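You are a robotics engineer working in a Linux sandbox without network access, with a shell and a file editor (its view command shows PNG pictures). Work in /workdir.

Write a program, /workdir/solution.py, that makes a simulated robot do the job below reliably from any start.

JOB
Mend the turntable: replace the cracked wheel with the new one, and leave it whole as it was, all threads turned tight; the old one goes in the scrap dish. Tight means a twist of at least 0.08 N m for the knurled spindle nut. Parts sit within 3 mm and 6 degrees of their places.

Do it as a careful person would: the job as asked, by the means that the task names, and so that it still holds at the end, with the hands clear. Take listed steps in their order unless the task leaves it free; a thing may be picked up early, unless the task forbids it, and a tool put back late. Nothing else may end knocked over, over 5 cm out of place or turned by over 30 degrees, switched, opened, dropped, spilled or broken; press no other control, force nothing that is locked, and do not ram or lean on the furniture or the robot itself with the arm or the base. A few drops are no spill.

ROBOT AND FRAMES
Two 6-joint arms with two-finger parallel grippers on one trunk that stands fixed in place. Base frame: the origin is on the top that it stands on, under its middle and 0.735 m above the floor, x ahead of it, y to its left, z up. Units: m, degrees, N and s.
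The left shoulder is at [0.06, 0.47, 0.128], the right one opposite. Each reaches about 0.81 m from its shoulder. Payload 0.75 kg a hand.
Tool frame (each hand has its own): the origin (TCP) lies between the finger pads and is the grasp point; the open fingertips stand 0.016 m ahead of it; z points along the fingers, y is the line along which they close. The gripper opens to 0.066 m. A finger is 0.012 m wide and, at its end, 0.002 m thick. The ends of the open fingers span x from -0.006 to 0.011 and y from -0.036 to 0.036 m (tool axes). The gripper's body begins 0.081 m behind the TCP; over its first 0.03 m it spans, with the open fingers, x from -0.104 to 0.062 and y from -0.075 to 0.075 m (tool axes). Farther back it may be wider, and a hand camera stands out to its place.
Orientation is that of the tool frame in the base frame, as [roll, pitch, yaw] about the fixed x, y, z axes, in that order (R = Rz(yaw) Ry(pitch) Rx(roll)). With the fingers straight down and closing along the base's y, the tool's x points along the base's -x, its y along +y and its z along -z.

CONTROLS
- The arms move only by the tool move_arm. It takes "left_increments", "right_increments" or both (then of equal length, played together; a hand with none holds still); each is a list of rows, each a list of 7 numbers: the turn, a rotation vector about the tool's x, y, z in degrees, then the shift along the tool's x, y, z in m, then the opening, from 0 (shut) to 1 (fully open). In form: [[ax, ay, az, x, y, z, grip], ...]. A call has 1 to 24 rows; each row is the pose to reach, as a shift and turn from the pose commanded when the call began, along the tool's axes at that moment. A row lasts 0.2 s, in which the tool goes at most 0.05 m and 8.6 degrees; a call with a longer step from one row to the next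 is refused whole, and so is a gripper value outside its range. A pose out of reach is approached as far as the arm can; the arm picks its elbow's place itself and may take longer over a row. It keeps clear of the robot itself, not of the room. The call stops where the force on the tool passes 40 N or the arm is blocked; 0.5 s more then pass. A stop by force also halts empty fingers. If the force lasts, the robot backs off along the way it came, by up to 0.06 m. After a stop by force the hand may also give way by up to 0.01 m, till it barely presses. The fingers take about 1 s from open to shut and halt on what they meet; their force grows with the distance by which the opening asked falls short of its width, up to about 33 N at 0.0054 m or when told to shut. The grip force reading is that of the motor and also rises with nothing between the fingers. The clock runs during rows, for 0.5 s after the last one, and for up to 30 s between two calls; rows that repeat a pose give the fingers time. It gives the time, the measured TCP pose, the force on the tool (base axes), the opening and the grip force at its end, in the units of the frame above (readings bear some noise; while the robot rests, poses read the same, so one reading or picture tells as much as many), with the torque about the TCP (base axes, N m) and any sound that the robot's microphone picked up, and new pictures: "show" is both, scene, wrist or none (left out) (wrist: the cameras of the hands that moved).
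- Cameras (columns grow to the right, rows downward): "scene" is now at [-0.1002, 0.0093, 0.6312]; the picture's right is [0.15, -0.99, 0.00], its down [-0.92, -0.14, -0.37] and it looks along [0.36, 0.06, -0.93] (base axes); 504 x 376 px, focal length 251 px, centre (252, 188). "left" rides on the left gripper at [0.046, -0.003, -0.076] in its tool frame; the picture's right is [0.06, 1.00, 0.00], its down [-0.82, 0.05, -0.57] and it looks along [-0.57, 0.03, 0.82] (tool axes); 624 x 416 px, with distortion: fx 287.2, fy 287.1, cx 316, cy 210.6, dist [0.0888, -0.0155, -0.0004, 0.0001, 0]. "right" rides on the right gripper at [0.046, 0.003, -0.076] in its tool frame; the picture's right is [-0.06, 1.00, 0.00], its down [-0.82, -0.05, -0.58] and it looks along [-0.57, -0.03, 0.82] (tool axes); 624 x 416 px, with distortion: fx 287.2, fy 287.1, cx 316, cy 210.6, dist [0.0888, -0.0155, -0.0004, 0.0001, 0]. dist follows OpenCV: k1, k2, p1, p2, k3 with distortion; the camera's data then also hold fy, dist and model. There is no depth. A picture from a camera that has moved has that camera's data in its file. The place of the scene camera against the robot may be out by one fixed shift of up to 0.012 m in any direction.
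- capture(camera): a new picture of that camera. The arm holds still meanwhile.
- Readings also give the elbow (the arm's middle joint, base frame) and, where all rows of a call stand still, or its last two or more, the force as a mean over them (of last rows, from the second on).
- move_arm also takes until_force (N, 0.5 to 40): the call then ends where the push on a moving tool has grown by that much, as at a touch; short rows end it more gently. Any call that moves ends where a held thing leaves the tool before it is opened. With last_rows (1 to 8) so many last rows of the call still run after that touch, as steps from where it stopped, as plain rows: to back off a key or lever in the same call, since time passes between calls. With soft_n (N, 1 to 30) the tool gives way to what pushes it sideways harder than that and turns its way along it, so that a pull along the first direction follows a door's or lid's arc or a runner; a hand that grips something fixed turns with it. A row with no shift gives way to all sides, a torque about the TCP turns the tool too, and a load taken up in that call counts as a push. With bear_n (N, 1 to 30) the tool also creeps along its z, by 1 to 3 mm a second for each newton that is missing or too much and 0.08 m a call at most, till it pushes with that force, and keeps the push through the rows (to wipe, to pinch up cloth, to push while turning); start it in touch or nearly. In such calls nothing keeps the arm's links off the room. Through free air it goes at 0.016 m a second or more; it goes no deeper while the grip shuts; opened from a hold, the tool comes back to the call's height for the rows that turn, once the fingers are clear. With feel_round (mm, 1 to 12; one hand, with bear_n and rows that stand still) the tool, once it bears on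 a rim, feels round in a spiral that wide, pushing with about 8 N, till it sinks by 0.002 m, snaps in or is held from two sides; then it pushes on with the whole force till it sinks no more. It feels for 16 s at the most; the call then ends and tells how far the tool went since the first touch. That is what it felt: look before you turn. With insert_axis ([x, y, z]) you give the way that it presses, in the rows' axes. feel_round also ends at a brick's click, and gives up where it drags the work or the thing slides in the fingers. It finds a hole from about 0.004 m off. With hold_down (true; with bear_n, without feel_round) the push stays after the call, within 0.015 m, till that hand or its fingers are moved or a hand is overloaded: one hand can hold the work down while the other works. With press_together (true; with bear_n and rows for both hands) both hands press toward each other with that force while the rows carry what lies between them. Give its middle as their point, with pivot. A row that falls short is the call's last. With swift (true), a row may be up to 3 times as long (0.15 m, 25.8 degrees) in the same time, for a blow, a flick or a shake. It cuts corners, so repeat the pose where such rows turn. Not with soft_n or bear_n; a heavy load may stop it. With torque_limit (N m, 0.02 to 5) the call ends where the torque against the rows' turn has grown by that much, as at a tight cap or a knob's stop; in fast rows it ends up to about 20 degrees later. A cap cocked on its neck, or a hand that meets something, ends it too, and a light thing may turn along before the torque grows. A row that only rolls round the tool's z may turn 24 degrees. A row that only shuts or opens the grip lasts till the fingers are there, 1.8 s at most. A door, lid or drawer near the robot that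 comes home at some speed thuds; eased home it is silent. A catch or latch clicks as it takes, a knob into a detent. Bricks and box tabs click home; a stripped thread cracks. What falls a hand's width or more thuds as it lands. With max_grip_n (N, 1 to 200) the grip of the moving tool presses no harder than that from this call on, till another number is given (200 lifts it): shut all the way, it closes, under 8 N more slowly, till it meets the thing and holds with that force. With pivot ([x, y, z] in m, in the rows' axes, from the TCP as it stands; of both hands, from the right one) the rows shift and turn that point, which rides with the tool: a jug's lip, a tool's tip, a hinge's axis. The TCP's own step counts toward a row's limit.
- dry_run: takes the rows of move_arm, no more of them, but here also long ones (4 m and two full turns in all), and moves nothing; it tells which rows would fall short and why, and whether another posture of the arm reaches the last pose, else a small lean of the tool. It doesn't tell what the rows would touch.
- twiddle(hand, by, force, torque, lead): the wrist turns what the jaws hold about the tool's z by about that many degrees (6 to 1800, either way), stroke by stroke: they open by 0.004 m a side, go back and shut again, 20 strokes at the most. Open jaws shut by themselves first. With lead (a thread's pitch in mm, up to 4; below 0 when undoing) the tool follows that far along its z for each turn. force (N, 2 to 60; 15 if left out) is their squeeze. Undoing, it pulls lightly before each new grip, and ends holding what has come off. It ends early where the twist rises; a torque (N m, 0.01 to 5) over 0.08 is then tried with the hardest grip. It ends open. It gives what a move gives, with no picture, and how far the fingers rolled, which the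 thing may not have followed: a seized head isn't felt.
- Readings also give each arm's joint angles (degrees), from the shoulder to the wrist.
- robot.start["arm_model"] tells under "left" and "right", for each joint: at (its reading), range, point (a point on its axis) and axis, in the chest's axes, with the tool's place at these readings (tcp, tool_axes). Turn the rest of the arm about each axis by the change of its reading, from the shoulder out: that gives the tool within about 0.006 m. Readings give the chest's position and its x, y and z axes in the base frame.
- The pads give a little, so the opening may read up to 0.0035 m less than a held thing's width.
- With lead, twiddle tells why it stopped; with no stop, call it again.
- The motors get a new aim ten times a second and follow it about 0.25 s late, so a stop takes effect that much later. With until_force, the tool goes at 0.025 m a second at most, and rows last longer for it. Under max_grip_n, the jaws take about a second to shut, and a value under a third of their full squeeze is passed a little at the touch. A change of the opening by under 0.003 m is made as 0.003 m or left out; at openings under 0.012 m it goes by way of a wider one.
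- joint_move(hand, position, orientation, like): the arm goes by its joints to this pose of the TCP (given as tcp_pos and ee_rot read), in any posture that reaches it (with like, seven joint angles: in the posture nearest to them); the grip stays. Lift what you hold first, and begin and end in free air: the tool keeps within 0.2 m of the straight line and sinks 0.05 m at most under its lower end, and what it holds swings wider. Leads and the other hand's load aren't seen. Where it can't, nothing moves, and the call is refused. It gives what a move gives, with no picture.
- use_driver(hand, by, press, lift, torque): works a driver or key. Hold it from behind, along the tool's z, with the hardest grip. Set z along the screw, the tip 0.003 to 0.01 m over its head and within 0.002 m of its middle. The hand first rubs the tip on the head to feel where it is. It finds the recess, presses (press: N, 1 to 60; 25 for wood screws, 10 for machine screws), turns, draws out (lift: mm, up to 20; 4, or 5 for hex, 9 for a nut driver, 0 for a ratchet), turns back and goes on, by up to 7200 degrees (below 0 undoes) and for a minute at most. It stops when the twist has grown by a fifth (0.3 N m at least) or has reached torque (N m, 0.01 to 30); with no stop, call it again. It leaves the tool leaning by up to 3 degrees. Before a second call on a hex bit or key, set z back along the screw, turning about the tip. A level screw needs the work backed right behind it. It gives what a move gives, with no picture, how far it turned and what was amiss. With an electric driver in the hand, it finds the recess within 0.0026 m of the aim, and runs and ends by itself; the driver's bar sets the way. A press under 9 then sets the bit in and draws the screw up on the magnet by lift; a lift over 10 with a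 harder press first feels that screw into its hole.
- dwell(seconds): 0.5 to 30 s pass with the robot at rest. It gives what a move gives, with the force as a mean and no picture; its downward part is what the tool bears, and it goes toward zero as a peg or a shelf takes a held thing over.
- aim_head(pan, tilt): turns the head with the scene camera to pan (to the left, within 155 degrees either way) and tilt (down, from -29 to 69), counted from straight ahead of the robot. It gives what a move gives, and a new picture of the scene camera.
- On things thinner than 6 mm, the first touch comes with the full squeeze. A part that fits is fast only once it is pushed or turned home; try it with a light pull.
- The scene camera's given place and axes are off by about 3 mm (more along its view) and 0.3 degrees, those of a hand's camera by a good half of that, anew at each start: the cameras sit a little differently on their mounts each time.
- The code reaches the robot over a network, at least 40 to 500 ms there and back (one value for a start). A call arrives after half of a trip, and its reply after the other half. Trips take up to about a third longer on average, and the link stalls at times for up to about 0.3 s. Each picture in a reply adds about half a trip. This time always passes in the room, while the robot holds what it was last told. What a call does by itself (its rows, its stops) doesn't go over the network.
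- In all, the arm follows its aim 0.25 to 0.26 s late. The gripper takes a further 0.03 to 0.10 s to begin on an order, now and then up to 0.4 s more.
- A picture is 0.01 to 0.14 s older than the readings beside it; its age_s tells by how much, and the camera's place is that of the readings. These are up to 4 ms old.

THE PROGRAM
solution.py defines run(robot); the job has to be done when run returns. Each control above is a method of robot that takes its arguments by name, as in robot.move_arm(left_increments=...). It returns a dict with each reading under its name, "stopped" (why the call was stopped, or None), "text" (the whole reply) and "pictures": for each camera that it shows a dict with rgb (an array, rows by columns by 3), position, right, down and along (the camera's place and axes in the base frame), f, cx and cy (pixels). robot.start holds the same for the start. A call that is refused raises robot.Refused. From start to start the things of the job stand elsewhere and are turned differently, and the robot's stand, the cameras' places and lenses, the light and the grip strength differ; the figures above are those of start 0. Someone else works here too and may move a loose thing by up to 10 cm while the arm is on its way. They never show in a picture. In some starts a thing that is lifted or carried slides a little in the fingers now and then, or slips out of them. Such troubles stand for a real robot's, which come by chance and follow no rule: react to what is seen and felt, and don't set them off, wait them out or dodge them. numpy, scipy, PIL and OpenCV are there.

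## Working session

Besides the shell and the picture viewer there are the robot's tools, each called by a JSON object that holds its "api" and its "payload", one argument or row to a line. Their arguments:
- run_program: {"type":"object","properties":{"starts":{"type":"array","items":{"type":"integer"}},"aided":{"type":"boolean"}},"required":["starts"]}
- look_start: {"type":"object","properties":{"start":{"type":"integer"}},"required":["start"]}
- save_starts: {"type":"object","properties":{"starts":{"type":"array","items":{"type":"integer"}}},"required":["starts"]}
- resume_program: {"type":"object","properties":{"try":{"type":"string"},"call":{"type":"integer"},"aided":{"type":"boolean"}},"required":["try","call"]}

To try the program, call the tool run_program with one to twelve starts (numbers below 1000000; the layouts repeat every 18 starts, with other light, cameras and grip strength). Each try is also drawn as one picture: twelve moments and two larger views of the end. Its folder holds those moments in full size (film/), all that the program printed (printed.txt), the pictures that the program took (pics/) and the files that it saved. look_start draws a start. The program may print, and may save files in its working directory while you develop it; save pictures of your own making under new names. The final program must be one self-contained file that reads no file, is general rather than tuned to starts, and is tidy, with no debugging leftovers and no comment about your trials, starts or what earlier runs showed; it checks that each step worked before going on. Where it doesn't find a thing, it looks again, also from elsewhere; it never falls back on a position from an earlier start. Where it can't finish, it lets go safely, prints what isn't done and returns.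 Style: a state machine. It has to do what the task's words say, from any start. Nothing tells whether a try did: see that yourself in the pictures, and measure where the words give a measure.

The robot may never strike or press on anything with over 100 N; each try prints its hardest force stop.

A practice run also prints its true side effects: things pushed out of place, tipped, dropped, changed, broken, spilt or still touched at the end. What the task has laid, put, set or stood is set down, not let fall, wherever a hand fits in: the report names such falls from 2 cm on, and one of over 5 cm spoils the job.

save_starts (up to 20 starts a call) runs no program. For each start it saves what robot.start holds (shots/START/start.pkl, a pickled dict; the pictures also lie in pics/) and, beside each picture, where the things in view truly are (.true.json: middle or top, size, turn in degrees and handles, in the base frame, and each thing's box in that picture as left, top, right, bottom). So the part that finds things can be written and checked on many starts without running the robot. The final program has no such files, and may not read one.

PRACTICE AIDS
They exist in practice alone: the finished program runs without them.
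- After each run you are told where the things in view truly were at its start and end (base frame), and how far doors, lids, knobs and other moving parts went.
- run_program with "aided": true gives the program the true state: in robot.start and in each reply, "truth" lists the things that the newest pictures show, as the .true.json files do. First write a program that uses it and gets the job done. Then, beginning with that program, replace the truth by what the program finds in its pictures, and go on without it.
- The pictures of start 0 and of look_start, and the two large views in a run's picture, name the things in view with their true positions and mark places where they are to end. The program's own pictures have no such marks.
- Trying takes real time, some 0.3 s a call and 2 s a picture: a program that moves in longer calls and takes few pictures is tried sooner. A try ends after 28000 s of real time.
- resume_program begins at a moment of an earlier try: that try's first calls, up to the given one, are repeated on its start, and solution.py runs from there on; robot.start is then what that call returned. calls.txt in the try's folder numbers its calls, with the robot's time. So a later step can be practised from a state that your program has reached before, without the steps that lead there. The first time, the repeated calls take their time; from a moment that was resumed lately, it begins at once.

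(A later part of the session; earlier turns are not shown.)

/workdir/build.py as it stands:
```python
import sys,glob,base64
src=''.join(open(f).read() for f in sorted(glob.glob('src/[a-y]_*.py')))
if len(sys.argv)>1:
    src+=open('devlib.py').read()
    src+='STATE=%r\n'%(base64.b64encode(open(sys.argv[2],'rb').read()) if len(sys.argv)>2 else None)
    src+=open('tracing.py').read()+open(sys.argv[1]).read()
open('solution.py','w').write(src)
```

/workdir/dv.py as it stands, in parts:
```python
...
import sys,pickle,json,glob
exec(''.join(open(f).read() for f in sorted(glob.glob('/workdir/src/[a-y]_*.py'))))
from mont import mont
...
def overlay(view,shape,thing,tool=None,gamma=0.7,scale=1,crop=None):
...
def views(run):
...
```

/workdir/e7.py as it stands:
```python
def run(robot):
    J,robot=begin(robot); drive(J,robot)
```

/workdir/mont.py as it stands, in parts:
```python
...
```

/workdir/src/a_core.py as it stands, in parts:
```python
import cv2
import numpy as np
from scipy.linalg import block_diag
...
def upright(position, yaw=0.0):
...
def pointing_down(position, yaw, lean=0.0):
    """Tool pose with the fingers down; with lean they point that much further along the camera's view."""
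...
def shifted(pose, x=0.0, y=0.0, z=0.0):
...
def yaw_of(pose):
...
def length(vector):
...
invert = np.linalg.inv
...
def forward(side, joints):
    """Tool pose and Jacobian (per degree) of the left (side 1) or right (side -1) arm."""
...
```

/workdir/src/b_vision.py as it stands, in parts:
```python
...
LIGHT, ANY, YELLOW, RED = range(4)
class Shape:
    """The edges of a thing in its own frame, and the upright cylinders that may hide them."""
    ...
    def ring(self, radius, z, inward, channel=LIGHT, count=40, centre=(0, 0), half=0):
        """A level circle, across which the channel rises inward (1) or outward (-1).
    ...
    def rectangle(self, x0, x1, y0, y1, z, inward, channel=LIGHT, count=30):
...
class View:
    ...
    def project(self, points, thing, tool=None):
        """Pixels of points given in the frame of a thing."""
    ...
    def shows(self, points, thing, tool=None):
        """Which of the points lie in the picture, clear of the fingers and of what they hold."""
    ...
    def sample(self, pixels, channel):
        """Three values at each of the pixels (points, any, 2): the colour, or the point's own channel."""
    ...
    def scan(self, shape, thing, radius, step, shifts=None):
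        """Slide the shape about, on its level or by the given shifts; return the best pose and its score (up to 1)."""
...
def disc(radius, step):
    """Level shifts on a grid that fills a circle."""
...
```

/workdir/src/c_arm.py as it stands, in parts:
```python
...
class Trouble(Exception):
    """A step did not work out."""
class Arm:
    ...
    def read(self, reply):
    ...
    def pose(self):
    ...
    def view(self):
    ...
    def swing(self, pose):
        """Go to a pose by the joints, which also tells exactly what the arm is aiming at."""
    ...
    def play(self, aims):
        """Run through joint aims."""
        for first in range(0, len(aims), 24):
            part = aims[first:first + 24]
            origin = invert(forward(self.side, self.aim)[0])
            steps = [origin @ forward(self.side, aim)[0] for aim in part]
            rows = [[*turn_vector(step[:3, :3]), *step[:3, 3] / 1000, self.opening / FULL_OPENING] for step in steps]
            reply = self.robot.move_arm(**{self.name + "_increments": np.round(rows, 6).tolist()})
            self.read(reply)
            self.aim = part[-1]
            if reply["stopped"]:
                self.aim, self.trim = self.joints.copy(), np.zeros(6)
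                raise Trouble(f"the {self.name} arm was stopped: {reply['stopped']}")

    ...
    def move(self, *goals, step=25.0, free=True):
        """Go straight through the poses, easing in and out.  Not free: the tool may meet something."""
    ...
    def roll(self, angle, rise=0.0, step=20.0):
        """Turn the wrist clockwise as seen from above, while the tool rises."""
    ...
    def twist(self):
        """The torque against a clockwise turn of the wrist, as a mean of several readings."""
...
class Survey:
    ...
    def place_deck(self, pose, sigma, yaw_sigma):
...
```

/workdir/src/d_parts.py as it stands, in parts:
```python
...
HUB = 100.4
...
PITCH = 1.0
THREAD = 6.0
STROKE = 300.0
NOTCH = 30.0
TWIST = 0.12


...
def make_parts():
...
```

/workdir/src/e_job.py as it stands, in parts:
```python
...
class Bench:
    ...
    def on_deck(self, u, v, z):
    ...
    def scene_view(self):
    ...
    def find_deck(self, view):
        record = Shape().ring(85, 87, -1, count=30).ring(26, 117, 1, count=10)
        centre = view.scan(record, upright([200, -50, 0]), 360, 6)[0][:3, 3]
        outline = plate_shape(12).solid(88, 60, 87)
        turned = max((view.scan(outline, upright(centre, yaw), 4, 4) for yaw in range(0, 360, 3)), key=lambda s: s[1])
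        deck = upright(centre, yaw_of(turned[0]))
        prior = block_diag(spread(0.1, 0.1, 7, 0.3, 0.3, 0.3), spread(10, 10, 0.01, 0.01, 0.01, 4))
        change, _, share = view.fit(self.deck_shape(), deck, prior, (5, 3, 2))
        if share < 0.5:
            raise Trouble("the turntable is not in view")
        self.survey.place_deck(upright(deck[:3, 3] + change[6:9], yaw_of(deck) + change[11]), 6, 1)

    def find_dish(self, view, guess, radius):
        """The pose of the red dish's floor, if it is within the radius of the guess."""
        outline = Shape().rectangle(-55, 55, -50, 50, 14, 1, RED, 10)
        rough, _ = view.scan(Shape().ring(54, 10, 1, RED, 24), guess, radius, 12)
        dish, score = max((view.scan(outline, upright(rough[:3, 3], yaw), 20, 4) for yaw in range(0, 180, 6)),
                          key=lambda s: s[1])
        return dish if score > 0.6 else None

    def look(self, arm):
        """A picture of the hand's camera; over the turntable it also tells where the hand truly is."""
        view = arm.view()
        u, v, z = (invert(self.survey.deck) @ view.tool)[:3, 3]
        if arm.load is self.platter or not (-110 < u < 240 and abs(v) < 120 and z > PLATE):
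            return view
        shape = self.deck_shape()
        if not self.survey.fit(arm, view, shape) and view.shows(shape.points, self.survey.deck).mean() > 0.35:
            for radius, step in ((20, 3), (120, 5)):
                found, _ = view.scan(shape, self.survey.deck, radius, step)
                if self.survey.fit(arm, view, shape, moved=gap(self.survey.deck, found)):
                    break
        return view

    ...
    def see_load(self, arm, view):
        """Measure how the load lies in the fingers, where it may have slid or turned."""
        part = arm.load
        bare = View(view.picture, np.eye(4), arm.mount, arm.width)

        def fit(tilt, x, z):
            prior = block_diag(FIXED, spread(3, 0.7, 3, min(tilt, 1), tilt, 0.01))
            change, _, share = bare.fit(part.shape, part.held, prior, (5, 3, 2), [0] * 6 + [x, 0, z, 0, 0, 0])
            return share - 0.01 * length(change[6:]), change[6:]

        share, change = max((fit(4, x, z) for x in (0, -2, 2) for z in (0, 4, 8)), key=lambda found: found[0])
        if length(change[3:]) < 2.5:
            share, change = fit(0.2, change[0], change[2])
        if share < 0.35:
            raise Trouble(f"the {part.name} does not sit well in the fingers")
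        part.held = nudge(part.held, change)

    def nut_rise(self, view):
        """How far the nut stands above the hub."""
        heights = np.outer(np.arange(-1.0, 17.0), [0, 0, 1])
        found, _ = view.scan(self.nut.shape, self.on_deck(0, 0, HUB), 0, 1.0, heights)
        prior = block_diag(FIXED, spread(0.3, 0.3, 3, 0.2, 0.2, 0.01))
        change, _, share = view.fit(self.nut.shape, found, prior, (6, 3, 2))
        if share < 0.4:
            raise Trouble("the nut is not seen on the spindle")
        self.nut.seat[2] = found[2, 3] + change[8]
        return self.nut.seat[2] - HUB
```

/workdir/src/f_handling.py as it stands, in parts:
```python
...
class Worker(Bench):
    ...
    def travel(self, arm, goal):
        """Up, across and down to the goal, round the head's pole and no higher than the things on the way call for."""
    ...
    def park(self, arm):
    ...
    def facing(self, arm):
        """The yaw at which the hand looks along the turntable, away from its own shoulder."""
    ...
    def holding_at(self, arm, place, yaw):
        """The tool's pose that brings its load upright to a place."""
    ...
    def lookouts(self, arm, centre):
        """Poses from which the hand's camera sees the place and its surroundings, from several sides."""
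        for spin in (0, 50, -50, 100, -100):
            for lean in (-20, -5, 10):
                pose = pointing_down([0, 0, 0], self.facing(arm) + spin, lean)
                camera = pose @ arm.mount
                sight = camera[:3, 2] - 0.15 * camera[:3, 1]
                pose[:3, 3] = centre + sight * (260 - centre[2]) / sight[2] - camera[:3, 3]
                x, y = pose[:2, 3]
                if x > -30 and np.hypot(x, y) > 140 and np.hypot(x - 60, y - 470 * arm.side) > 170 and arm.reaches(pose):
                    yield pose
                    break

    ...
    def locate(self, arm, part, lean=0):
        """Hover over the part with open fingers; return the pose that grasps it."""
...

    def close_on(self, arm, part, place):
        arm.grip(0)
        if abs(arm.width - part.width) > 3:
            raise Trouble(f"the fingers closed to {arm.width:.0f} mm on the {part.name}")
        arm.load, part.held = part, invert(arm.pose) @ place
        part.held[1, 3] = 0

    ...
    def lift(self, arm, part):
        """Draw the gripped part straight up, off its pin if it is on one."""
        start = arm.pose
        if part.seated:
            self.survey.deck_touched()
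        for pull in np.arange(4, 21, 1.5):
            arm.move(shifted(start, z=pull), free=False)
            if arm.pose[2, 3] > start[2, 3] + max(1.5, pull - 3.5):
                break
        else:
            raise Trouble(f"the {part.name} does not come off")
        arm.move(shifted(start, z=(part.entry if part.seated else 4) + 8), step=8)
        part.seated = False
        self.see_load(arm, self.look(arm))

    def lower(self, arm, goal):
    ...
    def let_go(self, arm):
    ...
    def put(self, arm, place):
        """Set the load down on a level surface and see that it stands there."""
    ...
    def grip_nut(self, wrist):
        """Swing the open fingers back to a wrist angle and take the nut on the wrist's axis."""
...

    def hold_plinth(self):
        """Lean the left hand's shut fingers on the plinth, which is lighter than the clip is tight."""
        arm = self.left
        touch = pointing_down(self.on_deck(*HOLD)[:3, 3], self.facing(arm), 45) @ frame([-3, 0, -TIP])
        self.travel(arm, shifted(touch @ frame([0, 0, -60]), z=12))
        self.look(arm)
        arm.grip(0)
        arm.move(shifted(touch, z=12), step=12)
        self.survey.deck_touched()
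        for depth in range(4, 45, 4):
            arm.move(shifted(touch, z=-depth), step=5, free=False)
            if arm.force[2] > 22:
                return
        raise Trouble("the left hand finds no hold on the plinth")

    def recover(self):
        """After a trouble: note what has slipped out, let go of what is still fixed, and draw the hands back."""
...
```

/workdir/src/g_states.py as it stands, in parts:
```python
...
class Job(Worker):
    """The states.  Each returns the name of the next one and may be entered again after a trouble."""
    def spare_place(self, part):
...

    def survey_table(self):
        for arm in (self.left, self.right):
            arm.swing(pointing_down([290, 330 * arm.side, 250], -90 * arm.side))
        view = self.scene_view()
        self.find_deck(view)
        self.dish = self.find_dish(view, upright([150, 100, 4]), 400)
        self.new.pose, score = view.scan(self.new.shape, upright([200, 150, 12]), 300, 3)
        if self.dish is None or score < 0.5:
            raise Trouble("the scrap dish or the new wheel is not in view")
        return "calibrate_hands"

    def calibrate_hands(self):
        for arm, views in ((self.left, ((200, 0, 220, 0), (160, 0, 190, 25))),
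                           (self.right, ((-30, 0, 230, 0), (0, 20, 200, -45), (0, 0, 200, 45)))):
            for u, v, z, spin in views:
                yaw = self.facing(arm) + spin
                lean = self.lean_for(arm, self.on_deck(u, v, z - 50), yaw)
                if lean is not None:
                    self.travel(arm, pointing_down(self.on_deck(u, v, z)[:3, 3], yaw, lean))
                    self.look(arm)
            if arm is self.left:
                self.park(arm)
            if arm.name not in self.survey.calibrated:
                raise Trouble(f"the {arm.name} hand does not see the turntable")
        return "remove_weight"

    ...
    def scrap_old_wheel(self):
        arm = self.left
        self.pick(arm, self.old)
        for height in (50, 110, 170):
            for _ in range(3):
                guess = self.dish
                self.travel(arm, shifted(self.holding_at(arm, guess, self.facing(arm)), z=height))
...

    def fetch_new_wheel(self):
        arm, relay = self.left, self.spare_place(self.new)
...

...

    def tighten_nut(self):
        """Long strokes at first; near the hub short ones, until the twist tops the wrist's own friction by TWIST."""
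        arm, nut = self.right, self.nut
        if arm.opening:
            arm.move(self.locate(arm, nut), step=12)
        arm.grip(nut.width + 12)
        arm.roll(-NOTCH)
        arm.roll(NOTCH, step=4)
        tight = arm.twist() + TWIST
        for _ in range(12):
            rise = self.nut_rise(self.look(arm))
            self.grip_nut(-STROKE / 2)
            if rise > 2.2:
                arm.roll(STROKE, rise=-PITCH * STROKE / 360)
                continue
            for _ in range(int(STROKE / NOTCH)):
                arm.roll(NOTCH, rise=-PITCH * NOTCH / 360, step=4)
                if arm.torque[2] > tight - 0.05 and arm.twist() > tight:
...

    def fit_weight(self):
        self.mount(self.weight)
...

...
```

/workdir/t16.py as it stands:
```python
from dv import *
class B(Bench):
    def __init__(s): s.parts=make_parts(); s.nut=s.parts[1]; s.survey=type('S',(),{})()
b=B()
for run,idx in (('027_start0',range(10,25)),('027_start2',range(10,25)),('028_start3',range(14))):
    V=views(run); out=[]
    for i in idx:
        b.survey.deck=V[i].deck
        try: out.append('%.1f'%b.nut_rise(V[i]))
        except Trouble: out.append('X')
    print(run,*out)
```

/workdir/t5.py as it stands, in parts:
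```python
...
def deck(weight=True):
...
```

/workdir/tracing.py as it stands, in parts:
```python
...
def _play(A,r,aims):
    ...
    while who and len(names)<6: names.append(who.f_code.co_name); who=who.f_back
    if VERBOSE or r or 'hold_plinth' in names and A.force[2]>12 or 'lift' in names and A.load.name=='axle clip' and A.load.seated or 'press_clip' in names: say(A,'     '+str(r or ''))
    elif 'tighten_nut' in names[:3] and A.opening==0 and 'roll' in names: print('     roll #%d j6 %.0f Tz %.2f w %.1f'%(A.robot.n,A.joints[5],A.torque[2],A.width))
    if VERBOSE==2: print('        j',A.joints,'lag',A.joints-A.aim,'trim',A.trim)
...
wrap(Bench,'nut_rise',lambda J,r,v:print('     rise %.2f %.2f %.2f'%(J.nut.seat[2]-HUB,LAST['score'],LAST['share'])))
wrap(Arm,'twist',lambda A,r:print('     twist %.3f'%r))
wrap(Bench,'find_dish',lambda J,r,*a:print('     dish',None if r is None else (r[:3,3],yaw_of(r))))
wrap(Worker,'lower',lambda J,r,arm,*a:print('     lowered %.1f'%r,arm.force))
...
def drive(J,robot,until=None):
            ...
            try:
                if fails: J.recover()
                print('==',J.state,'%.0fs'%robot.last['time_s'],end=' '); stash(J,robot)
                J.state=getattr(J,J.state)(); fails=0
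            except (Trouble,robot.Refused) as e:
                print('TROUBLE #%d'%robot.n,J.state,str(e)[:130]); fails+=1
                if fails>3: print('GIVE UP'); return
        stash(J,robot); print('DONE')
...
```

{"api": "resume_program", "payload": {
  "try": "027_start12",
  "call": 141,
  "aided": false
}}

```text
start 12: the program ran to its end; ended at 305 s after 30 calls; force stops 0; side effects: turntable base is still touched; turntable clip is still touched; picture: runs/030_start12/film.png
truly, at the start (base frame, m): turntable middle [0.206, -0.15, 0.054], turned 76.0 degrees; new wheel middle [0.262, 0.154, 0.017], turned 95.0 degrees; platter middle [0.198, -0.184, 0.08], turned 76.0 degrees; record weight middle [0.198, -0.184, 0.117], turned 76.0 degrees; turntable scrap top [0.013, 0.187, 0.004], turned 79.0 degrees; spares tray middle [0.224, 0.186, 0.006], turned 95.0 degrees
truly, at the end (base frame, m): turntable middle [0.204, -0.155, 0.054], turned 76.0 degrees; new wheel middle [0.262, 0.154, 0.017], turned 95.0 degrees; platter middle [0.265, -0.469, 0.02], turned 76.0 degrees; record weight middle [0.004, -0.284, 0.017], turned 76.0 degrees; axle clip middle [0.25, -0.164, 0.14], turned 76.0 degrees; knurled spindle nut middle [-0.005, -0.2, 0.006], turned 179.0 degrees; cracked wheel middle [0.25, -0.164, 0.064], turned 76.0 degrees; turntable scrap top [0.013, 0.187, 0.004], turned 79.0 degrees; spares tray middle [0.224, 0.186, 0.006], turned 95.0 degrees; scrap dish middle [0.013, 0.187, 0.011], turned 79.0 degrees
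== remove_clip 252s stash 141
  #143 v0 r 0.82 [-0.5 -0.5  1.   0.2  0.1  0.1] deck [ 197.  -185.8]
     spot axle clip 0.92 1.00 ([251.7, -162.4, 67.9], [37.0, -46.6, 67.9])
  #145 v1 l 0.76 [-3.4  3.  -1.5  0.7  0.5  0.7] deck [ 195.1 -185.3]
#150 273s       l p [282.12 -53.91  69.96] yaw -104.6 z [-10.08 -40.49] w 0.0 F [ 3.  -2.7 15. ] Tz -0.21
#151 275s       l p [282.8  -54.4   70.08] yaw -104.5 z [ -9.78 -40.67] w 0.0 F [-2.1  3.5 15.4] Tz -0.23
#152 277s       l p [282.75 -54.85  70.09] yaw -104.5 z [ -9.93 -40.96] w 0.0 F [-6.3  9.6 17.7] Tz -0.09
#153 280s       l p [282.49 -56.82  69.88] yaw -104.5 z [ -9.66 -41.3 ] w 0.0 F [-5.1  7.6 19.6] Tz 0.37
#154 283s       l p [284.46 -56.7   70.04] yaw -104.4 z [ -9.42 -41.59] w 0.0 F [-5.9  9.  21.6] Tz 0.01
#155 286s       l p [283.82 -58.69  69.94] yaw -104.2 z [ -9.27 -41.79] w 0.0 F [-9.4 11.7 24.1] Tz 0.4
  #157 v2 r 0.82 [-0.2 -0.1  0.4 -0.  -0.1  0. ] deck [ 195.  -185.4]
     spot axle clip 0.92 1.00 ([249.6, -161.7, 68.0], [37.0, -46.6, 68.0])
     width 14.8 #160 yaw 150 lean 0 grip 33.4
#161 293s       r p [ 248.13 -160.23   91.95] yaw 150.2 z [-0.24 -0.39] w 15.0 F [ 1.5  2.1 -8.1] Tz -0.03
     SOUND #161 ['heard: pop'] Fz -8
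#162 295s       r p [ 248.56 -159.85  102.99] yaw 150.3 z [0.01 0.05] w 15.0 F [ 1.2  0.8 -9.5] Tz -0.01
  #163 v3 r 0.85 [-0.1 -0.2  0.1 -0.  -0.1  0. ] deck [ 195.2 -185.2]
     load axle clip 0.62 [-0.4 -0.1  0.9  0.   0. ] at [ 1.8 -0.1 19.3]
TROUBLE #163 remove_clip row 1 steps farther than a row can; nothing moved
TROUBLE #165 remove_clip row 1 steps farther than a row can; nothing moved
TROUBLE #166 remove_clip row 1 steps farther than a row can; nothing moved
TROUBLE #167 remove_clip row 1 steps farther than a row can; nothing moved
GIVE UP
```

```bash
cd /workdir && cat > ed.py <<'E'
def sub(path, old, new, count=1):
    s=open(path).read(); assert old in s, (path, old); open(path,'w').write(s.replace(old,new,count))
def between(path, start, end, new):
    s=open(path).read(); i=s.index(start); j=s.index(end,i+1) if end else len(s); open(path,'w').write(s[:i]+new+s[j:])
a,b,c,d,e,f,g=['/workdir/src/'+n+'.py' for n in ('a_core','b_vision','c_arm','d_parts','e_job','f_handling','g_states')]
E
python3 - <<'E'
from ed import *
sub(c,'''        """Run through joint aims."""
''','''        """Run through joint aims, easing off first if the arm is pressing."""
        jump = (forward(self.side, aims[0])[0] - forward(self.side, self.aim)[0])[:3, 3]
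        aims = [*np.linspace(self.aim, aims[0], 2 + int(length(jump) / 20))[1:-1], *aims]
''')
sub(e,'''        heights = np.outer(np.arange(-1.0, 17.0), [0, 0, 1])
        found, _ = view.scan(self.nut.shape, self.on_deck(0, 0, HUB), 0, 1.0, heights)
''','''        shifts = np.vstack([disc(max(rise - THREAD, 0) / 3, 1.0) + [0, 0, rise] for rise in range(-1, 20)])
        found, _ = view.scan(self.nut.shape, self.on_deck(0, 0, HUB), 0, 1.0, shifts)
''')
sub(f,'''            arm.move(shifted(touch, z=-depth), step=5, free=False)
            if arm.force[2] > 22:''','''            arm.move(shifted(touch, y=0.15 * depth, z=-depth), step=5, free=False)
            if arm.force[2] > 21:''')
E
python3 t16.py; python3 build.py e7.py runs/027_start12/state141.pkl
```

```text
027_start0 1.6 2.5 3.1 4.1 4.8 5.5 6.3 6.4 10.6 13.6 6.5 X 6.4 9.7 13.3
027_start2 1.5 2.5 3.3 4.1 5.0 5.7 6.6 6.7 10.6 X 6.4 10.9 17.0 6.6 10.7
028_start3 4.9 4.3 3.3 2.5 1.7 2.6 0.8 0.2 0.2 0.3 0.0 0.5 0.1 0.6
```

{"api": "resume_program", "payload": {
  "try": "027_start12",
  "call": 141,
  "aided": false
}}

```text
start 12: the program ran to its end; ended at 873 s after 364 calls; force stops 0; side effects: none; picture: runs/031_start12/film.png
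truly, at the start (base frame, m): turntable middle [0.206, -0.15, 0.054], turned 76.0 degrees; new wheel middle [0.262, 0.154, 0.017], turned 95.0 degrees; platter middle [0.198, -0.184, 0.08], turned 76.0 degrees; record weight middle [0.198, -0.184, 0.117], turned 76.0 degrees; turntable scrap top [0.013, 0.187, 0.004], turned 79.0 degrees; spares tray middle [0.224, 0.186, 0.006], turned 95.0 degrees
truly, at the end (base frame, m): turntable middle [0.203, -0.156, 0.054], turned 76.0 degrees; new wheel middle [0.249, -0.165, 0.064], turned 93.0 degrees; platter middle [0.195, -0.19, 0.08], turned 76.0 degrees; record weight middle [0.195, -0.19, 0.117], turned 76.0 degrees; axle clip middle [0.249, -0.166, 0.074], turned -2.0 degrees; cracked wheel middle [0.02, 0.182, 0.009], turned 76.0 degrees; turntable scrap top [0.017, 0.183, 0.004], turned 79.0 degrees; spares tray middle [0.224, 0.186, 0.006], turned 95.0 degrees; scrap dish middle [0.017, 0.183, 0.011], turned 79.0 degrees
92
== tighten_nut 618s stash 353
     twist -0.020
  #361 v40 r 0.93 [ 0.2  0.3  0.   0.1 -0.1  0. ] deck [ 194.6 -188.6]
     rise 5.37 0.84 0.83
     roll #369 j6 148 Tz 0.11 w 20.4
  #370 v41 r 0.95 [-0.  -0.1  0.2 -0.  -0.  -0.1] deck [ 194.7 -188.3]
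     rise 4.70 0.81 0.92
     roll #383 j6 150 Tz 0.00 w 20.4
  #384 v42 r 0.94 [ 0.   0.1 -0.2  0.  -0.  -0. ] deck [ 194.7 -188.6]
     rise 4.09 0.80 0.92
     roll #389 j6 149 Tz 0.02 w 20.4
  #390 v43 r 0.96 [-0.   0.1  0.2  0.   0.  -0. ] deck [ 194.7 -188.7]
     rise 3.09 0.80 0.96
     roll #394 j6 150 Tz 0.03 w 20.4
  #395 v44 r 0.94 [ 0.  -0.  -0.1  0.  -0.   0. ] deck [ 194.7 -188.6]
     rise 2.20 0.72 0.84
     roll #399 j6 -121 Tz 0.11 w 20.4
     twist 0.085
     roll #404 j6 -91 Tz 0.07 w 20.4
     twist 0.118
     roll #409 j6 -81 Tz 0.08 w 20.4
     twist 0.093
  #414 v45 r 0.98 [ 0.  -0.3  0.  -0.2 -0.   0.1] deck [ 194.6 -188.1]
     rise 2.28 0.81 0.86
     roll #420 j6 150 Tz -0.02 w 20.5
  #421 v46 r 0.94 [-0.   0.4 -0.   0.2  0.1 -0.1] deck [ 194.6 -188.9]
     rise 1.31 0.71 0.84
     roll #427 j6 -120 Tz 0.04 w 20.4
     roll #428 j6 -91 Tz 0.05 w 20.4
     twist 0.015
     roll #433 j6 -61 Tz 0.04 w 20.4
     roll #434 j6 -31 Tz 0.02 w 20.4
     roll #435 j6 -1 Tz 0.01 w 20.4
     roll #436 j6 28 Tz 0.08 w 20.4
     twist 0.105
     roll #441 j6 38 Tz 0.06 w 20.4
     twist 0.077
  #446 v47 r 0.83 [-0.2 -0.2  0.2 -0.1  0.1  0. ] deck [ 194.9 -188.5]
     rise 1.28 0.78 0.80
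     roll #451 j6 -119 Tz 0.06 w 20.7
     twist 0.080
     roll #456 j6 -89 Tz 0.01 w 20.7
     roll #457 j6 -59 Tz 0.12 w 20.7
     twist 0.018
     roll #462 j6 -30 Tz 0.24 w 20.3
     twist 0.190
     roll #467 j6 -21 Tz 0.40 w 20.4
     twist 0.335
  #472 v48 r 0.96 [ 0.2 -0.1 -0.1 -0.  -0.1  0.1] deck [ 194.6 -188.4]
     rise 0.94 0.79 0.70
== fit_weight 827s stash 475
  #477 v49 r
     spot record weight 0.79 0.87 ([2.4, -280.0, -0.0], [-136.6, 163.4, -0.0])
     width 28.9 #483 yaw 76 lean 0 grip 33.4
  #486 v50 r
     load record weight 0.67 [-0.4 -0.3  0.4  0.  -0. ] at [ 3.6 -0.3 37.5]
  #489 v51 r 1.00 [-0.  -0.1 -0.2 -0.   0.   0. ] deck [ 194.6 -188.3]
     load record weight 0.87 [ 0.4  0.2 -0.9  0.   0. ] at [ 4.  -0.2 36.6]
     on #496 [0.  0.  6.8] [1.2 0.4 6.1]
     lowered -0.3 [ 3.7  6.9 17.7]
  #504 v52 r 0.80 [-0.3  0.   0.5  0.  -0.3 -0. ] deck [ 195.6 -188.2]
     spot record weight 0.94 0.86 ([195.7, -188.2, 100.6], [-0.1, -0.1, 100.6])
== clear_hands 869s stash 504
stash 505
DONE
```

```bash
cd /workdir && sed -n 1,92p runs/031_start12/printed.txt | cut -c1-135
```

```text
== remove_clip 252s stash 141
  #143 v0 r 0.83 [-0.3 -0.5  0.9  0.2  0.2  0.1] deck [ 197.1 -185.7]
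     spot axle clip 0.91 1.00 ([251.9, -162.4, 67.9], [37.0, -46.6, 67.9])
  #145 v1 l 0.74 [-3.4  2.9 -1.5  0.7  0.5  0.6] deck [ 195.3 -185.3]
#149 271s       l p [281.87 -52.45  70.09] yaw -105.1 z [-10.29 -40.32] w 0.0 F [ 6.8 -9.3 13.7] Tz -0.33
#150 273s       l p [281.94 -52.72  70.07] yaw -104.5 z [-10.15 -40.53] w 0.0 F [ 0.2  1.2 14.3] Tz -0.17
#151 275s       l p [282.51 -53.4   69.95] yaw -104.7 z [-10.03 -40.74] w 0.0 F [-0.2  0.1 16.5] Tz -0.05
#152 278s       l p [283.96 -53.36  70.11] yaw -104.8 z [ -9.74 -41.09] w 0.0 F [-3.4  2.8 17.2] Tz 0.12
#153 281s       l p [283.7  -54.41  69.86] yaw -104.2 z [ -9.56 -41.45] w 0.0 F [ 2.5 -2.5 20.2] Tz 0.03
#154 284s       l p [284.18 -53.89  69.79] yaw -104.6 z [ -9.76 -41.55] w 0.0 F [-7.5  9.7 20.9] Tz 0.42
#155 287s       l p [284.92 -54.95  69.97] yaw -104.7 z [ -9.35 -41.95] w 0.0 F [ 0.9  1.  24.6] Tz -0.16
  #157 v2 r 0.82 [ 0.  -0.1  0.2 -0.  -0.1  0. ] deck [ 195.3 -185.3]
     spot axle clip 0.92 1.00 ([250.0, -161.6, 67.9], [37.0, -46.7, 67.9])
     width 14.8 #161 yaw 150 lean 0 grip 33.1
#162 296s       r p [ 248.47 -160.16   90.99] yaw 150.2 z [ 0.06 -0.04] w 14.8 F [ 4.4  6.6 -5.2] Tz 0.0
     SOUND #162 ['heard: pop'] Fz -5
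#163 297s       r p [ 248.41 -160.09  102.76] yaw 149.9 z [ 0.08 -0.05] w 14.8 F [ 2.   1.4 -9.4] Tz 0.01
  #164 v3 r 0.85 [-0.1 -0.2  0.2 -0.   0.   0. ] deck [ 195.3 -185.3]
     load axle clip 0.62 [-0.3 -0.1  1.   0.   0. ] at [ 1.9 -0.1 18.8]
  #171 v4 r 0.84 [ 0.2 -0.4 -0.4 -0.1 -0.2  0.2] deck [ 196.6 -185.8]
     load axle clip 0.58 [-0.1  0.1 -0.2  0.  -0. ] at [ 1.8 -0.1 18.6]
     lowered -0.8 [-0.3  3.1 12.1]
  #179 v5 r 0.86 [-0.2 -0.3 -0.   0.1 -0.  -0.1] deck [ 196.6 -185.6]
     spot axle clip 0.85 0.90 ([181.8, -233.4, 51.5], [-50.0, 2.0, 51.6])
== remove_old_wheel 325s stash 179
  #181 v6 r 0.90 [0.3 0.1 0.8 0.  0.  0.1] deck [ 196.3 -186. ]
     spot cracked wheel 0.73 0.69 ([251.0, -162.0, 58.4], [37.3, -46.8, 58.4])
     width 42.8 #187 yaw 75 lean 0 grip 33.4
  #190 v7 r 0.88 [-0.2 -0.1  0.2 -0.1  0.1 -0. ] deck [ 196.3 -186.2]
     load cracked wheel 0.90 [ 0.1 -0.   0.1  0.1  0. ] at [ 2.7 -0.  18.2]
  #192 v8 r 0.98 [ 0.3 -0.5  0.7  0.  -0.1  0. ] deck [ 196.  -186.7]
     load cracked wheel 0.95 [ 0. -0.  0.  0.  0.] at [ 2.7 -0.1 18.2]
     lowered -0.0 [ 0.7  4.7 12. ]
  #199 v9 r 0.93 [-0.1  0.2  0.   0.  -0.1  0. ] deck [ 196.1 -186.6]
     spot cracked wheel 0.73 0.70 ([208.3, -110.3, 51.8], [76.9, 7.7, 51.8])
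== scrap_old_wheel 359s stash 200
  #203 v10 l 0.94 [ 0.4  1.5 -0.3 -0.5  0.2 -0. ] deck [ 195.6 -188. ]
     spot cracked wheel 0.76 0.99 ([207.6, -111.6, 51.9], [76.9, 7.7, 51.9])
     width 42.8 #216 yaw -105 lean 20 grip 32.7
  #219 v11 l 0.88 [-0.2  0.1  2.1 -0.1 -0.   0.1] deck [ 195.4 -187.7]
     load cracked wheel 0.94 [-0.4  0.1  0.3 -0.  -0. ] at [ 2.2  0.1 18.6]
  #222 v12 l
     dish None
  #224 v13 l
     dish None
  #226 v14 l
     dish (array([ 18., 188.,   4.]), np.float64(78.0))
  #228 v15 l
     load cracked wheel 0.87 [ 0.1 -0.  -0.3 -0.1  0. ] at [ 2.3  0.  18.3]
     lowered 1.2 [ 1.3  4.3 14.9]
  #235 v16 l
     spot cracked wheel 0.75 0.97 ([22.6, 184.5, 5.7], [316.9, 260.7, 5.7])
== fetch_new_wheel 415s stash 235
  #237 v17 l
     spot new wheel 0.89 1.00 ([264.8, 153.2, 15.1], [347.5, 18.4, 15.1])
  #239 v18 l
     spot new wheel 0.95 1.00 ([265.0, 154.6, 12.4], [348.8, 18.5, 12.4])
     width 41.9 #242 yaw -105 lean 20 grip 32.3
  #245 v19 l
     load new wheel 1.00 [-0.7  0.  -0.8  0.   0. ] at [ 2.5  0.  18.7]
  #248 v20 l 0.88 [ 0.   0.2 -2.   0.1  0.1 -0. ] deck [ 195.5 -187.9]
     load new wheel 1.00 [-0.1  0.   0.2 -0.   0. ] at [ 2.4  0.1 18.9]
     lowered 0.1 [-7.1 19.4  1.3]
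  #255 v21 l 0.92 [-0.1 -0.1 -0.   0.   0.  -0.2] deck [ 195.4 -187.8]
     spot new wheel 0.99 1.00 ([206.1, -114.0, 51.7], [74.1, 8.2, 51.7])
== fit_new_wheel 459s stash 257
  #259 v22 r 0.91 [-0.2 -0.3 -0.5 -0.   0.   0. ] deck [ 195.4 -187.7]
     spot new wheel 0.99 1.00 ([206.1, -113.5, 51.5], [74.4, 8.3, 51.5])
     width 41.9 #265 yaw 76 lean 0 grip 32.6
  #268 v23 r 0.97 [-0.1 -0.   0.3  0.1  0.1 -0. ] deck [ 195.4 -187.7]
     load new wheel 1.00 [ 0.3 -0.1  0.1  0.1  0. ] at [ 2.9 -0.1 17.8]
  #270 v24 r 0.86 [-0.2  0.  -0.6  0.   0.1  0. ] deck [ 195.3 -187.8]
     load new wheel 0.98 [-0.  -0.   0.1  0.1 -0. ] at [ 2.9 -0.1 17.9]
     on #274 [ 0.    0.   11.92] [0.4 1.7 7.1]
     lowered -0.8 [5.6 9.1 8.8]
  #282 v25 r 0.90 [ 0.2  0.   0.2  0.1 -0.1  0. ] deck [ 195.2 -187.6]
     spot new wheel 0.98 0.98 ([250.1, -162.9, 58.2], [37.7, -47.0, 58.2])
== fit_clip 495s stash 282
  #284 v26 r 0.86 [-0.5 -0.6 -1.3 -0.  -0.1 -0. ] deck [ 194.8 -188. ]
     spot axle clip 0.85 0.80 ([180.3, -235.8, 51.5], [-50.0, 2.0, 51.5])
     width 14.8 #287 yaw 75 lean 0 grip 32.9
  #290 v27 r 0.83 [ 0.1  0.2  1.1 -0.1  0.1 -0. ] deck [ 195.1 -187.7]
     load axle clip 0.58 [-0.5 -0.   0.8  0.  -0. ] at [ 2.1 -0.  18. ]
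  #292 v28 r 0.86 [ 0.1  0.  -0.5  0.1  0.1  0. ] deck [ 195.1 -187.7]
     load axle clip 0.50 [ 0.1  0.  -0.   0.  -0. ] at [ 2.2 -0.  18. ]
     on #295 [0.   0.   3.12] [0.6 1.7 6.9]
== press_clip 524s stash 300
#301 528s       r p [ 245.97 -162.39  106.95] yaw 150.6 z [-0.02  0.1 ] w 65.8 F [ 2.2  6.1 -3.5] Tz 0.0
  #302 v29 r 0.83 [ 0.3  0.2 -0.1  0.1  0.2  0. ] deck [ 194.6 -188. ]
     spot axle clip 0.85 1.00 ([249.1, -163.7, 68.9], [37.3, -46.6, 68.9])
#303 531s       r p [ 246.06 -161.98  106.85] yaw 150.7 z [-0.38  0.27] w 6.1 F [ 0.8  3.8 -3.3] Tz -0.04
#304 532s       r p [ 246.96 -162.87  103.05] yaw 150.2 z [0.03 0.16] w 6.1 F [ 0.4 -0.4  6.6] Tz 0.02
```

View /workdir/runs/031_start12/film.png

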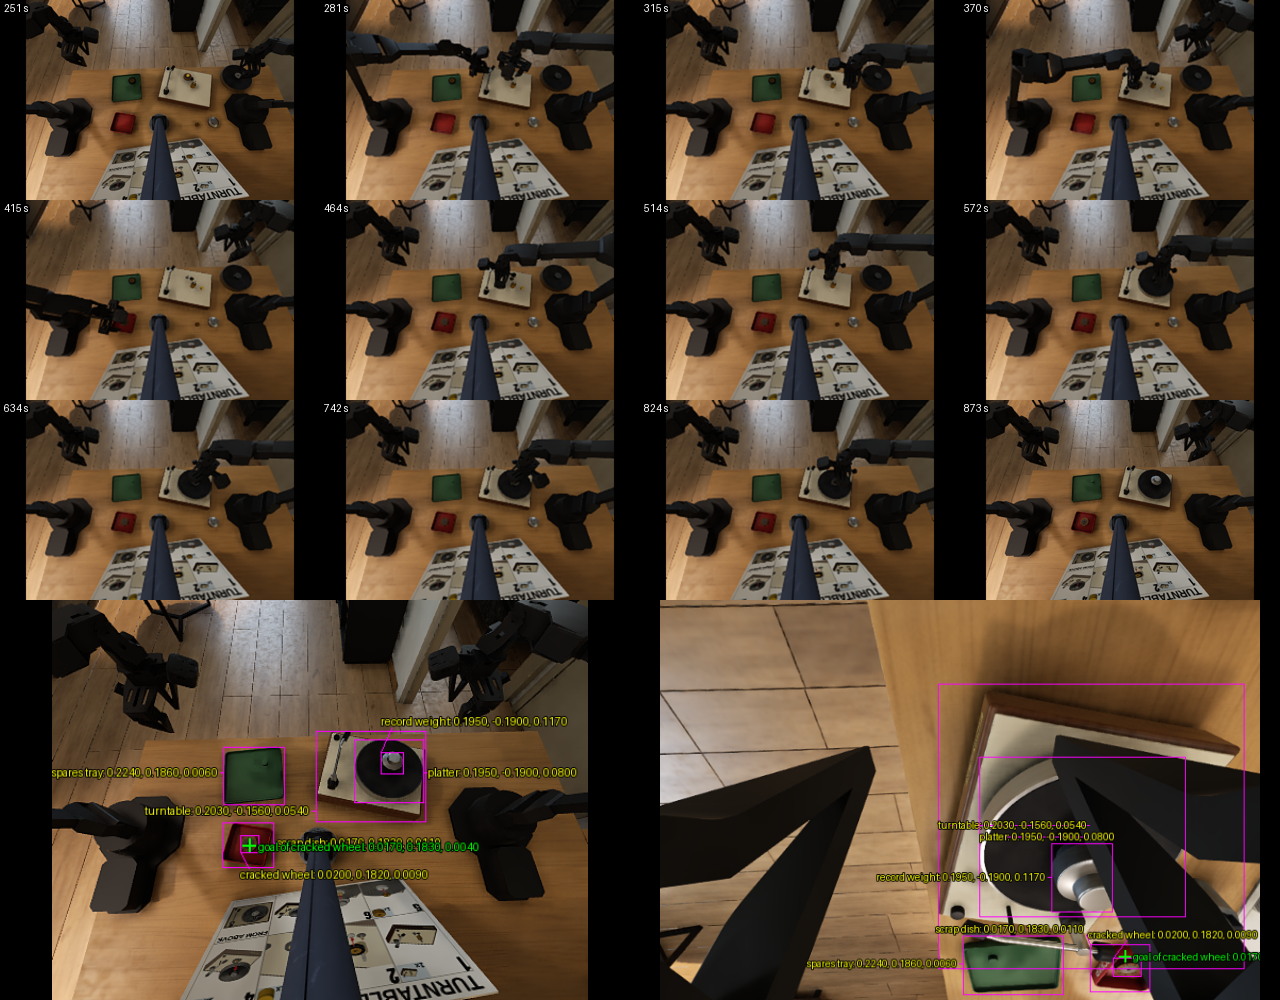

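```bash
cd /workdir && cat > t15.py <<'E'
from dv import *
V=views('031_start12')
o=Shape().rectangle(-55, 55, -50, 50, 14, 1, RED, 10)
ims=[overlay(V[i],o,upright([14,187,4],79)) for i in (12,13,14,16)]
cv2.imwrite('v/a.png',cv2.resize(np.vstack([np.hstack(ims[:2]),np.hstack(ims[2:])]),None,fx=.75,fy=.75,interpolation=cv2.INTER_AREA))
E
python3 t15.py
```

```text
(no output)
```

View /workdir/v/a.png

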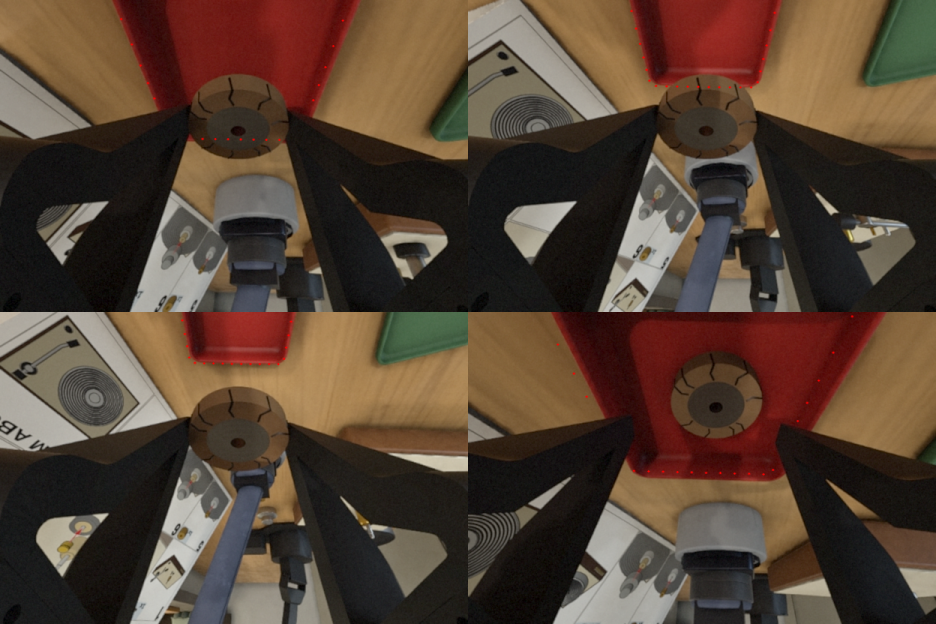

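```bash
cd /workdir && python3 - <<'E'
from ed import *
sub(a,"import cv2\n",'''"""Mend the turntable: exchange its cracked idler wheel for the new one.

Lengths are in millimetres and angles in degrees, except in the calls to the robot.  Things are found by laying
their edges on the pictures; the turntable also serves as the target that tells where each hand truly is.
"""
from contextlib import suppress

import cv2
''')
sub(d,"TWIST = 0.12\n","TIGHT = 0.08\nWRIST_FRICTION = 0.14\n")
between(e,"    def find_dish","    def look(",'''    def find_dish(self, view, guess, radius):
        """The likeliest pose of the red dish's floor within the radius of the guess, and its score."""
        outline = Shape().rectangle(-55, 55, -50, 50, 14, 1, RED, 10)
        rough, _ = view.scan(Shape().ring(54, 10, 1, RED, 24), guess, radius, 12)
        return max((view.scan(outline, upright(rough[:3, 3], yaw), 20, 4) for yaw in range(0, 180, 6)),
                   key=lambda found: found[1])

    def dish_is_there(self, view):
        """Whether the floor is red all round the dish's middle."""
        points = disc(32, 4)
        pixels = view.project(points[view.shows(points, self.dish)], self.dish)
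        return len(pixels) > 10 and (view.sample(pixels[:, None], np.full(len(pixels), RED)) > 0.25).mean() > 0.9

''')
sub(e,'''        part = arm.load
        bare =''','''        part = arm.load
        if abs(arm.width - part.width) > 4:
            raise Trouble(f"the {part.name} has left the fingers")
        bare =''')
sub(f,'''                sight = camera[:3, 2] - 0.15 * camera[:3, 1]
                pose[:3, 3] = centre + sight * (260 - centre[2]) / sight[2] - camera[:3, 3]''','''                sight = camera[:3, 2] - (0.45 if arm.load else 0.15) * camera[:3, 1]
                pose[:3, 3] = centre + sight * (280 - centre[2]) / sight[2] - camera[:3, 3]''')
sub(f,'''        self.see_load(arm, self.look(arm))
        goal = self.holding_at(arm, place, yaw)''','''        with suppress(Trouble):
            self.see_load(arm, self.look(arm))
        goal = self.holding_at(arm, place, yaw)''')
sub(f,'''    def close_on(''','''    def locate_dish(self, arm):
        for attempt in range(6):
            guess = self.dish
            lookouts = list(self.lookouts(arm, guess[:3, 3]))
            if attempt % 3 == 2 or not lookouts:
                self.park(arm)
                dish, score = self.find_dish(self.scene_view(), guess, 200)
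            else:
                self.travel(arm, lookouts[attempt // 3 % len(lookouts)])
                dish, score = self.find_dish(self.look(arm), guess, 130)
            if score > 0.4:
                self.dish = dish
            if score > 0.6:
                return
        raise Trouble("the scrap dish is not to be found")

    def close_on(''')
between(g,"    def survey_table","    def calibrate_hands",'''    def survey_table(self):
        for arm in (self.left, self.right):
            arm.swing(pointing_down([290, 330 * arm.side, 250], -90 * arm.side))
        for pan, tilt in ((0, 68), (20, 64), (-20, 64), (0, 55)):
            self.robot.aim_head(pan=pan, tilt=tilt)
            view = self.scene_view()
            if self.find_deck(view):
                self.dish, dish_score = self.find_dish(view, upright([150, 100, 4]), 400)
                self.new.pose, wheel_score = view.scan(self.new.shape, upright([200, 150, 12]), 300, 3)
                if dish_score > 0.6 and wheel_score > 0.5:
                    return "calibrate_hands"
        raise Trouble("the turntable, the scrap dish or the new wheel is not in view")

''')
sub(e,'''        if share < 0.5:
            raise Trouble("the turntable is not in view")
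        self.survey.place_deck(upright(deck[:3, 3] + change[6:9], yaw_of(deck) + change[11]), 6, 1)
''','''        self.survey.place_deck(upright(deck[:3, 3] + change[6:9], yaw_of(deck) + change[11]), 6, 1)
        return share > 0.5
''')
between(g,"        for height in (50, 110, 170):","    def fetch_new_wheel",'''        self.locate_dish(arm)
        self.travel(arm, shifted(self.holding_at(arm, self.dish, self.facing(arm)), z=30))
        if not self.dish_is_there(self.look(arm)):
            raise Trouble("the scrap dish is no longer there")
        self.put(arm, self.dish)
        return "fetch_new_wheel"

''')
between(g,"    def tighten_nut","    def fit_weight",'''    def tighten_nut(self):
        """Long strokes at first, then notch by notch until the wrist feels the nut tight."""
        arm, nut = self.right, self.nut
        if arm.opening:
            arm.move(self.locate(arm, nut), step=12)
        for _ in range(12):
            rise = self.nut_rise(self.look(arm))
            self.grip_nut(-STROKE / 2)
            if rise > 2.2:
                arm.roll(STROKE, rise=-PITCH * STROKE / 360)
            elif self.turn_till_tight() and self.nut_rise(self.look(arm)) < 1.8:
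                arm.load, nut.held = nut, invert(arm.pose) @ self.on_deck(*nut.seat)
                self.let_go(arm)
                return "fit_weight"
        raise Trouble("the nut does not come tight")

''')
sub(f,"    def hold_plinth",'''    def turn_till_tight(self):
        """One stroke in notches; true once the twist has stayed over the mark for three of them in a row."""
        arm, mark, over = self.right, TIGHT + WRIST_FRICTION, 0
        while over < 3 and (over or arm.joints[5] < STROKE / 2 - NOTCH / 2):
            angle = NOTCH / 4 if over else NOTCH
            arm.roll(angle, rise=-PITCH * angle / 360, step=angle / 6)
            over = over + 1 if arm.torque[2] > mark - 0.08 and arm.twist() > mark else 0
        return over == 3

    def hold_plinth''')
open(g,'a').write('''
    def set_loads_aside(self):
        for arm in (self.right, self.left):
            if arm.load:
                self.put(arm, self.spare_place(arm.load))

    def give_up(self):
        for step in (self.recover, self.set_loads_aside, self.recover):
            with suppress(Trouble, self.robot.Refused):
                step()


def run(robot):
    job = Job(robot)
    state, troubles = "survey_table", 0
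    while state:
        try:
            if troubles:
                job.recover()
            if troubles in (2, 4):
                job.set_loads_aside()
            state, troubles = getattr(job, state)(), 0
        except (Trouble, robot.Refused) as trouble:
            print(f"{state}: {trouble}")
            troubles += 1
            if troubles > 6:
                job.give_up()
                print(f"Not done: {state.replace('_', ' ')} and the steps after it.")
                return
    print("Done: the new wheel is in, the nut is tight and the cracked wheel lies in the scrap dish.")
''')
sub('tracing.py',"""                if fails: J.recover()
""","""                if fails: J.recover()
                if fails in (2,4): J.set_loads_aside()
""")
sub('tracing.py',"if fails>3:","if fails>4:")
sub('tracing.py',"None if r is None else (r[:3,3],yaw_of(r))))","r[0][:3,3],'%.0f %.2f'%(yaw_of(r[0]),r[1])))\nwrap(Bench,'dish_is_there',lambda J,r,*a:print('     red',r))")
sub('tracing.py',"'tighten_nut' in names[:3] and A.opening==0 and 'roll' in names: print('     roll #%d j6 %.0f Tz %.2f w %.1f'%(A.robot.n,A.joints[5],A.torque[2],A.width))","'turn_till_tight' in names[:3]: print(' [%.0f %.2f]'%(A.joints[5],A.torque[2]),end='')")
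sub('tracing.py',"print('     twist %.3f'%r))","print(' twist %.3f'%r,end=''))")
sub('tracing.py'," or 'hold_plinth' in names and A.force[2]>12 or"," or 'hold_plinth' in names and A.force[2]>21 or")
sub('tracing.py'," or 'press_clip' in names:"," or 'press_clip' in names and A.force[2]>10:")
E
cat t13.py | head -30; cat > t17.py <<'E'
from dv import *
class B(Bench):
    def __init__(s): pass
b=B(); V=views('031_start12')
for i in (12,15,16):
    v=V[i]; b.dish=upright([16,185,4]); pts=disc(32,4)
    part=make_parts()[4]; raw=pickle.load(open('runs/031_start12/views.pkl','rb'))[i]
    if raw[11]: v.load=(part.shape,raw[10])
    px=v.project(pts[v.shows(pts,b.dish)],b.dish); s=v.sample(px[:,None],np.full(len(px),RED))
    print(len(px),np.percentile(s,[2,10,50,90]),b.dish_is_there(v))
    print('wood',np.percentile(v.tints[20:100,:60,1],[50,99]))
E
python3 t17.py
```

```text
from dv import *
import time
class R: pass
for s in range(18):
    r=R(); r.start=pickle.load(open(f'shots/{s}/start.pkl','rb')); J=Job(r); p=r.start['pictures']['scene']; v=View(p,camera_pose(p))
    J.find_deck(v); J.dish=J.find_dish(v,upright([150,100,4]),400); sc=J.seen[0]; J.new.pose,_=v.scan(J.new.shape,upright([200,150,12]),300,3)
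    o=[]
    for part in (J.weight,J.nut,J.platter,J.clip,J.old):
        part.seated=False; part.pose=J.spare_place(part)
    for arm,part in ((J.right,J.weight),(J.right,J.nut),(J.right,J.platter),(J.right,J.clip),(J.right,J.old),(J.left,J.old),(J.left,J.new)):
        g=J.clear_grasp(arm,part,part.pose); about=J.obstacles(part); pts=carry(g,hand_outline(min(part.width+ROOM,66)))[:,None]
        cl=np.maximum(np.linalg.norm(pts[...,:2]-about[:,:2],axis=2)-about[:,2],pts[...,2]-about[:,3]).min()
        o.append('%3.0f/%2.0f/%2.0f'%((yaw_of(g)-J.facing(arm)),np.degrees(np.arccos(min(1,-g[2,2]))),cl))
    print(s,'%.0f %.0f'%(J.facing(J.right),J.facing(J.left)),'dish %.2f'%sc,J.dish[:2,3],*o,[len(list(J.lookouts(a,q.pose[:3,3]))) for a,q in ((J.right,J.weight),(J.right,J.nut),(J.right,J.platter),(J.right,J.clip),(J.left,J.old),(J.left,J.new))])
127 [0.7  0.71 0.73 0.75] True
wood [0.1  0.13]
44 [0.61 0.64 0.71 0.74] True
wood [0.1 0.1]
197 [0.1  0.1  0.12 0.72] False
wood [0.1 0.1]
```

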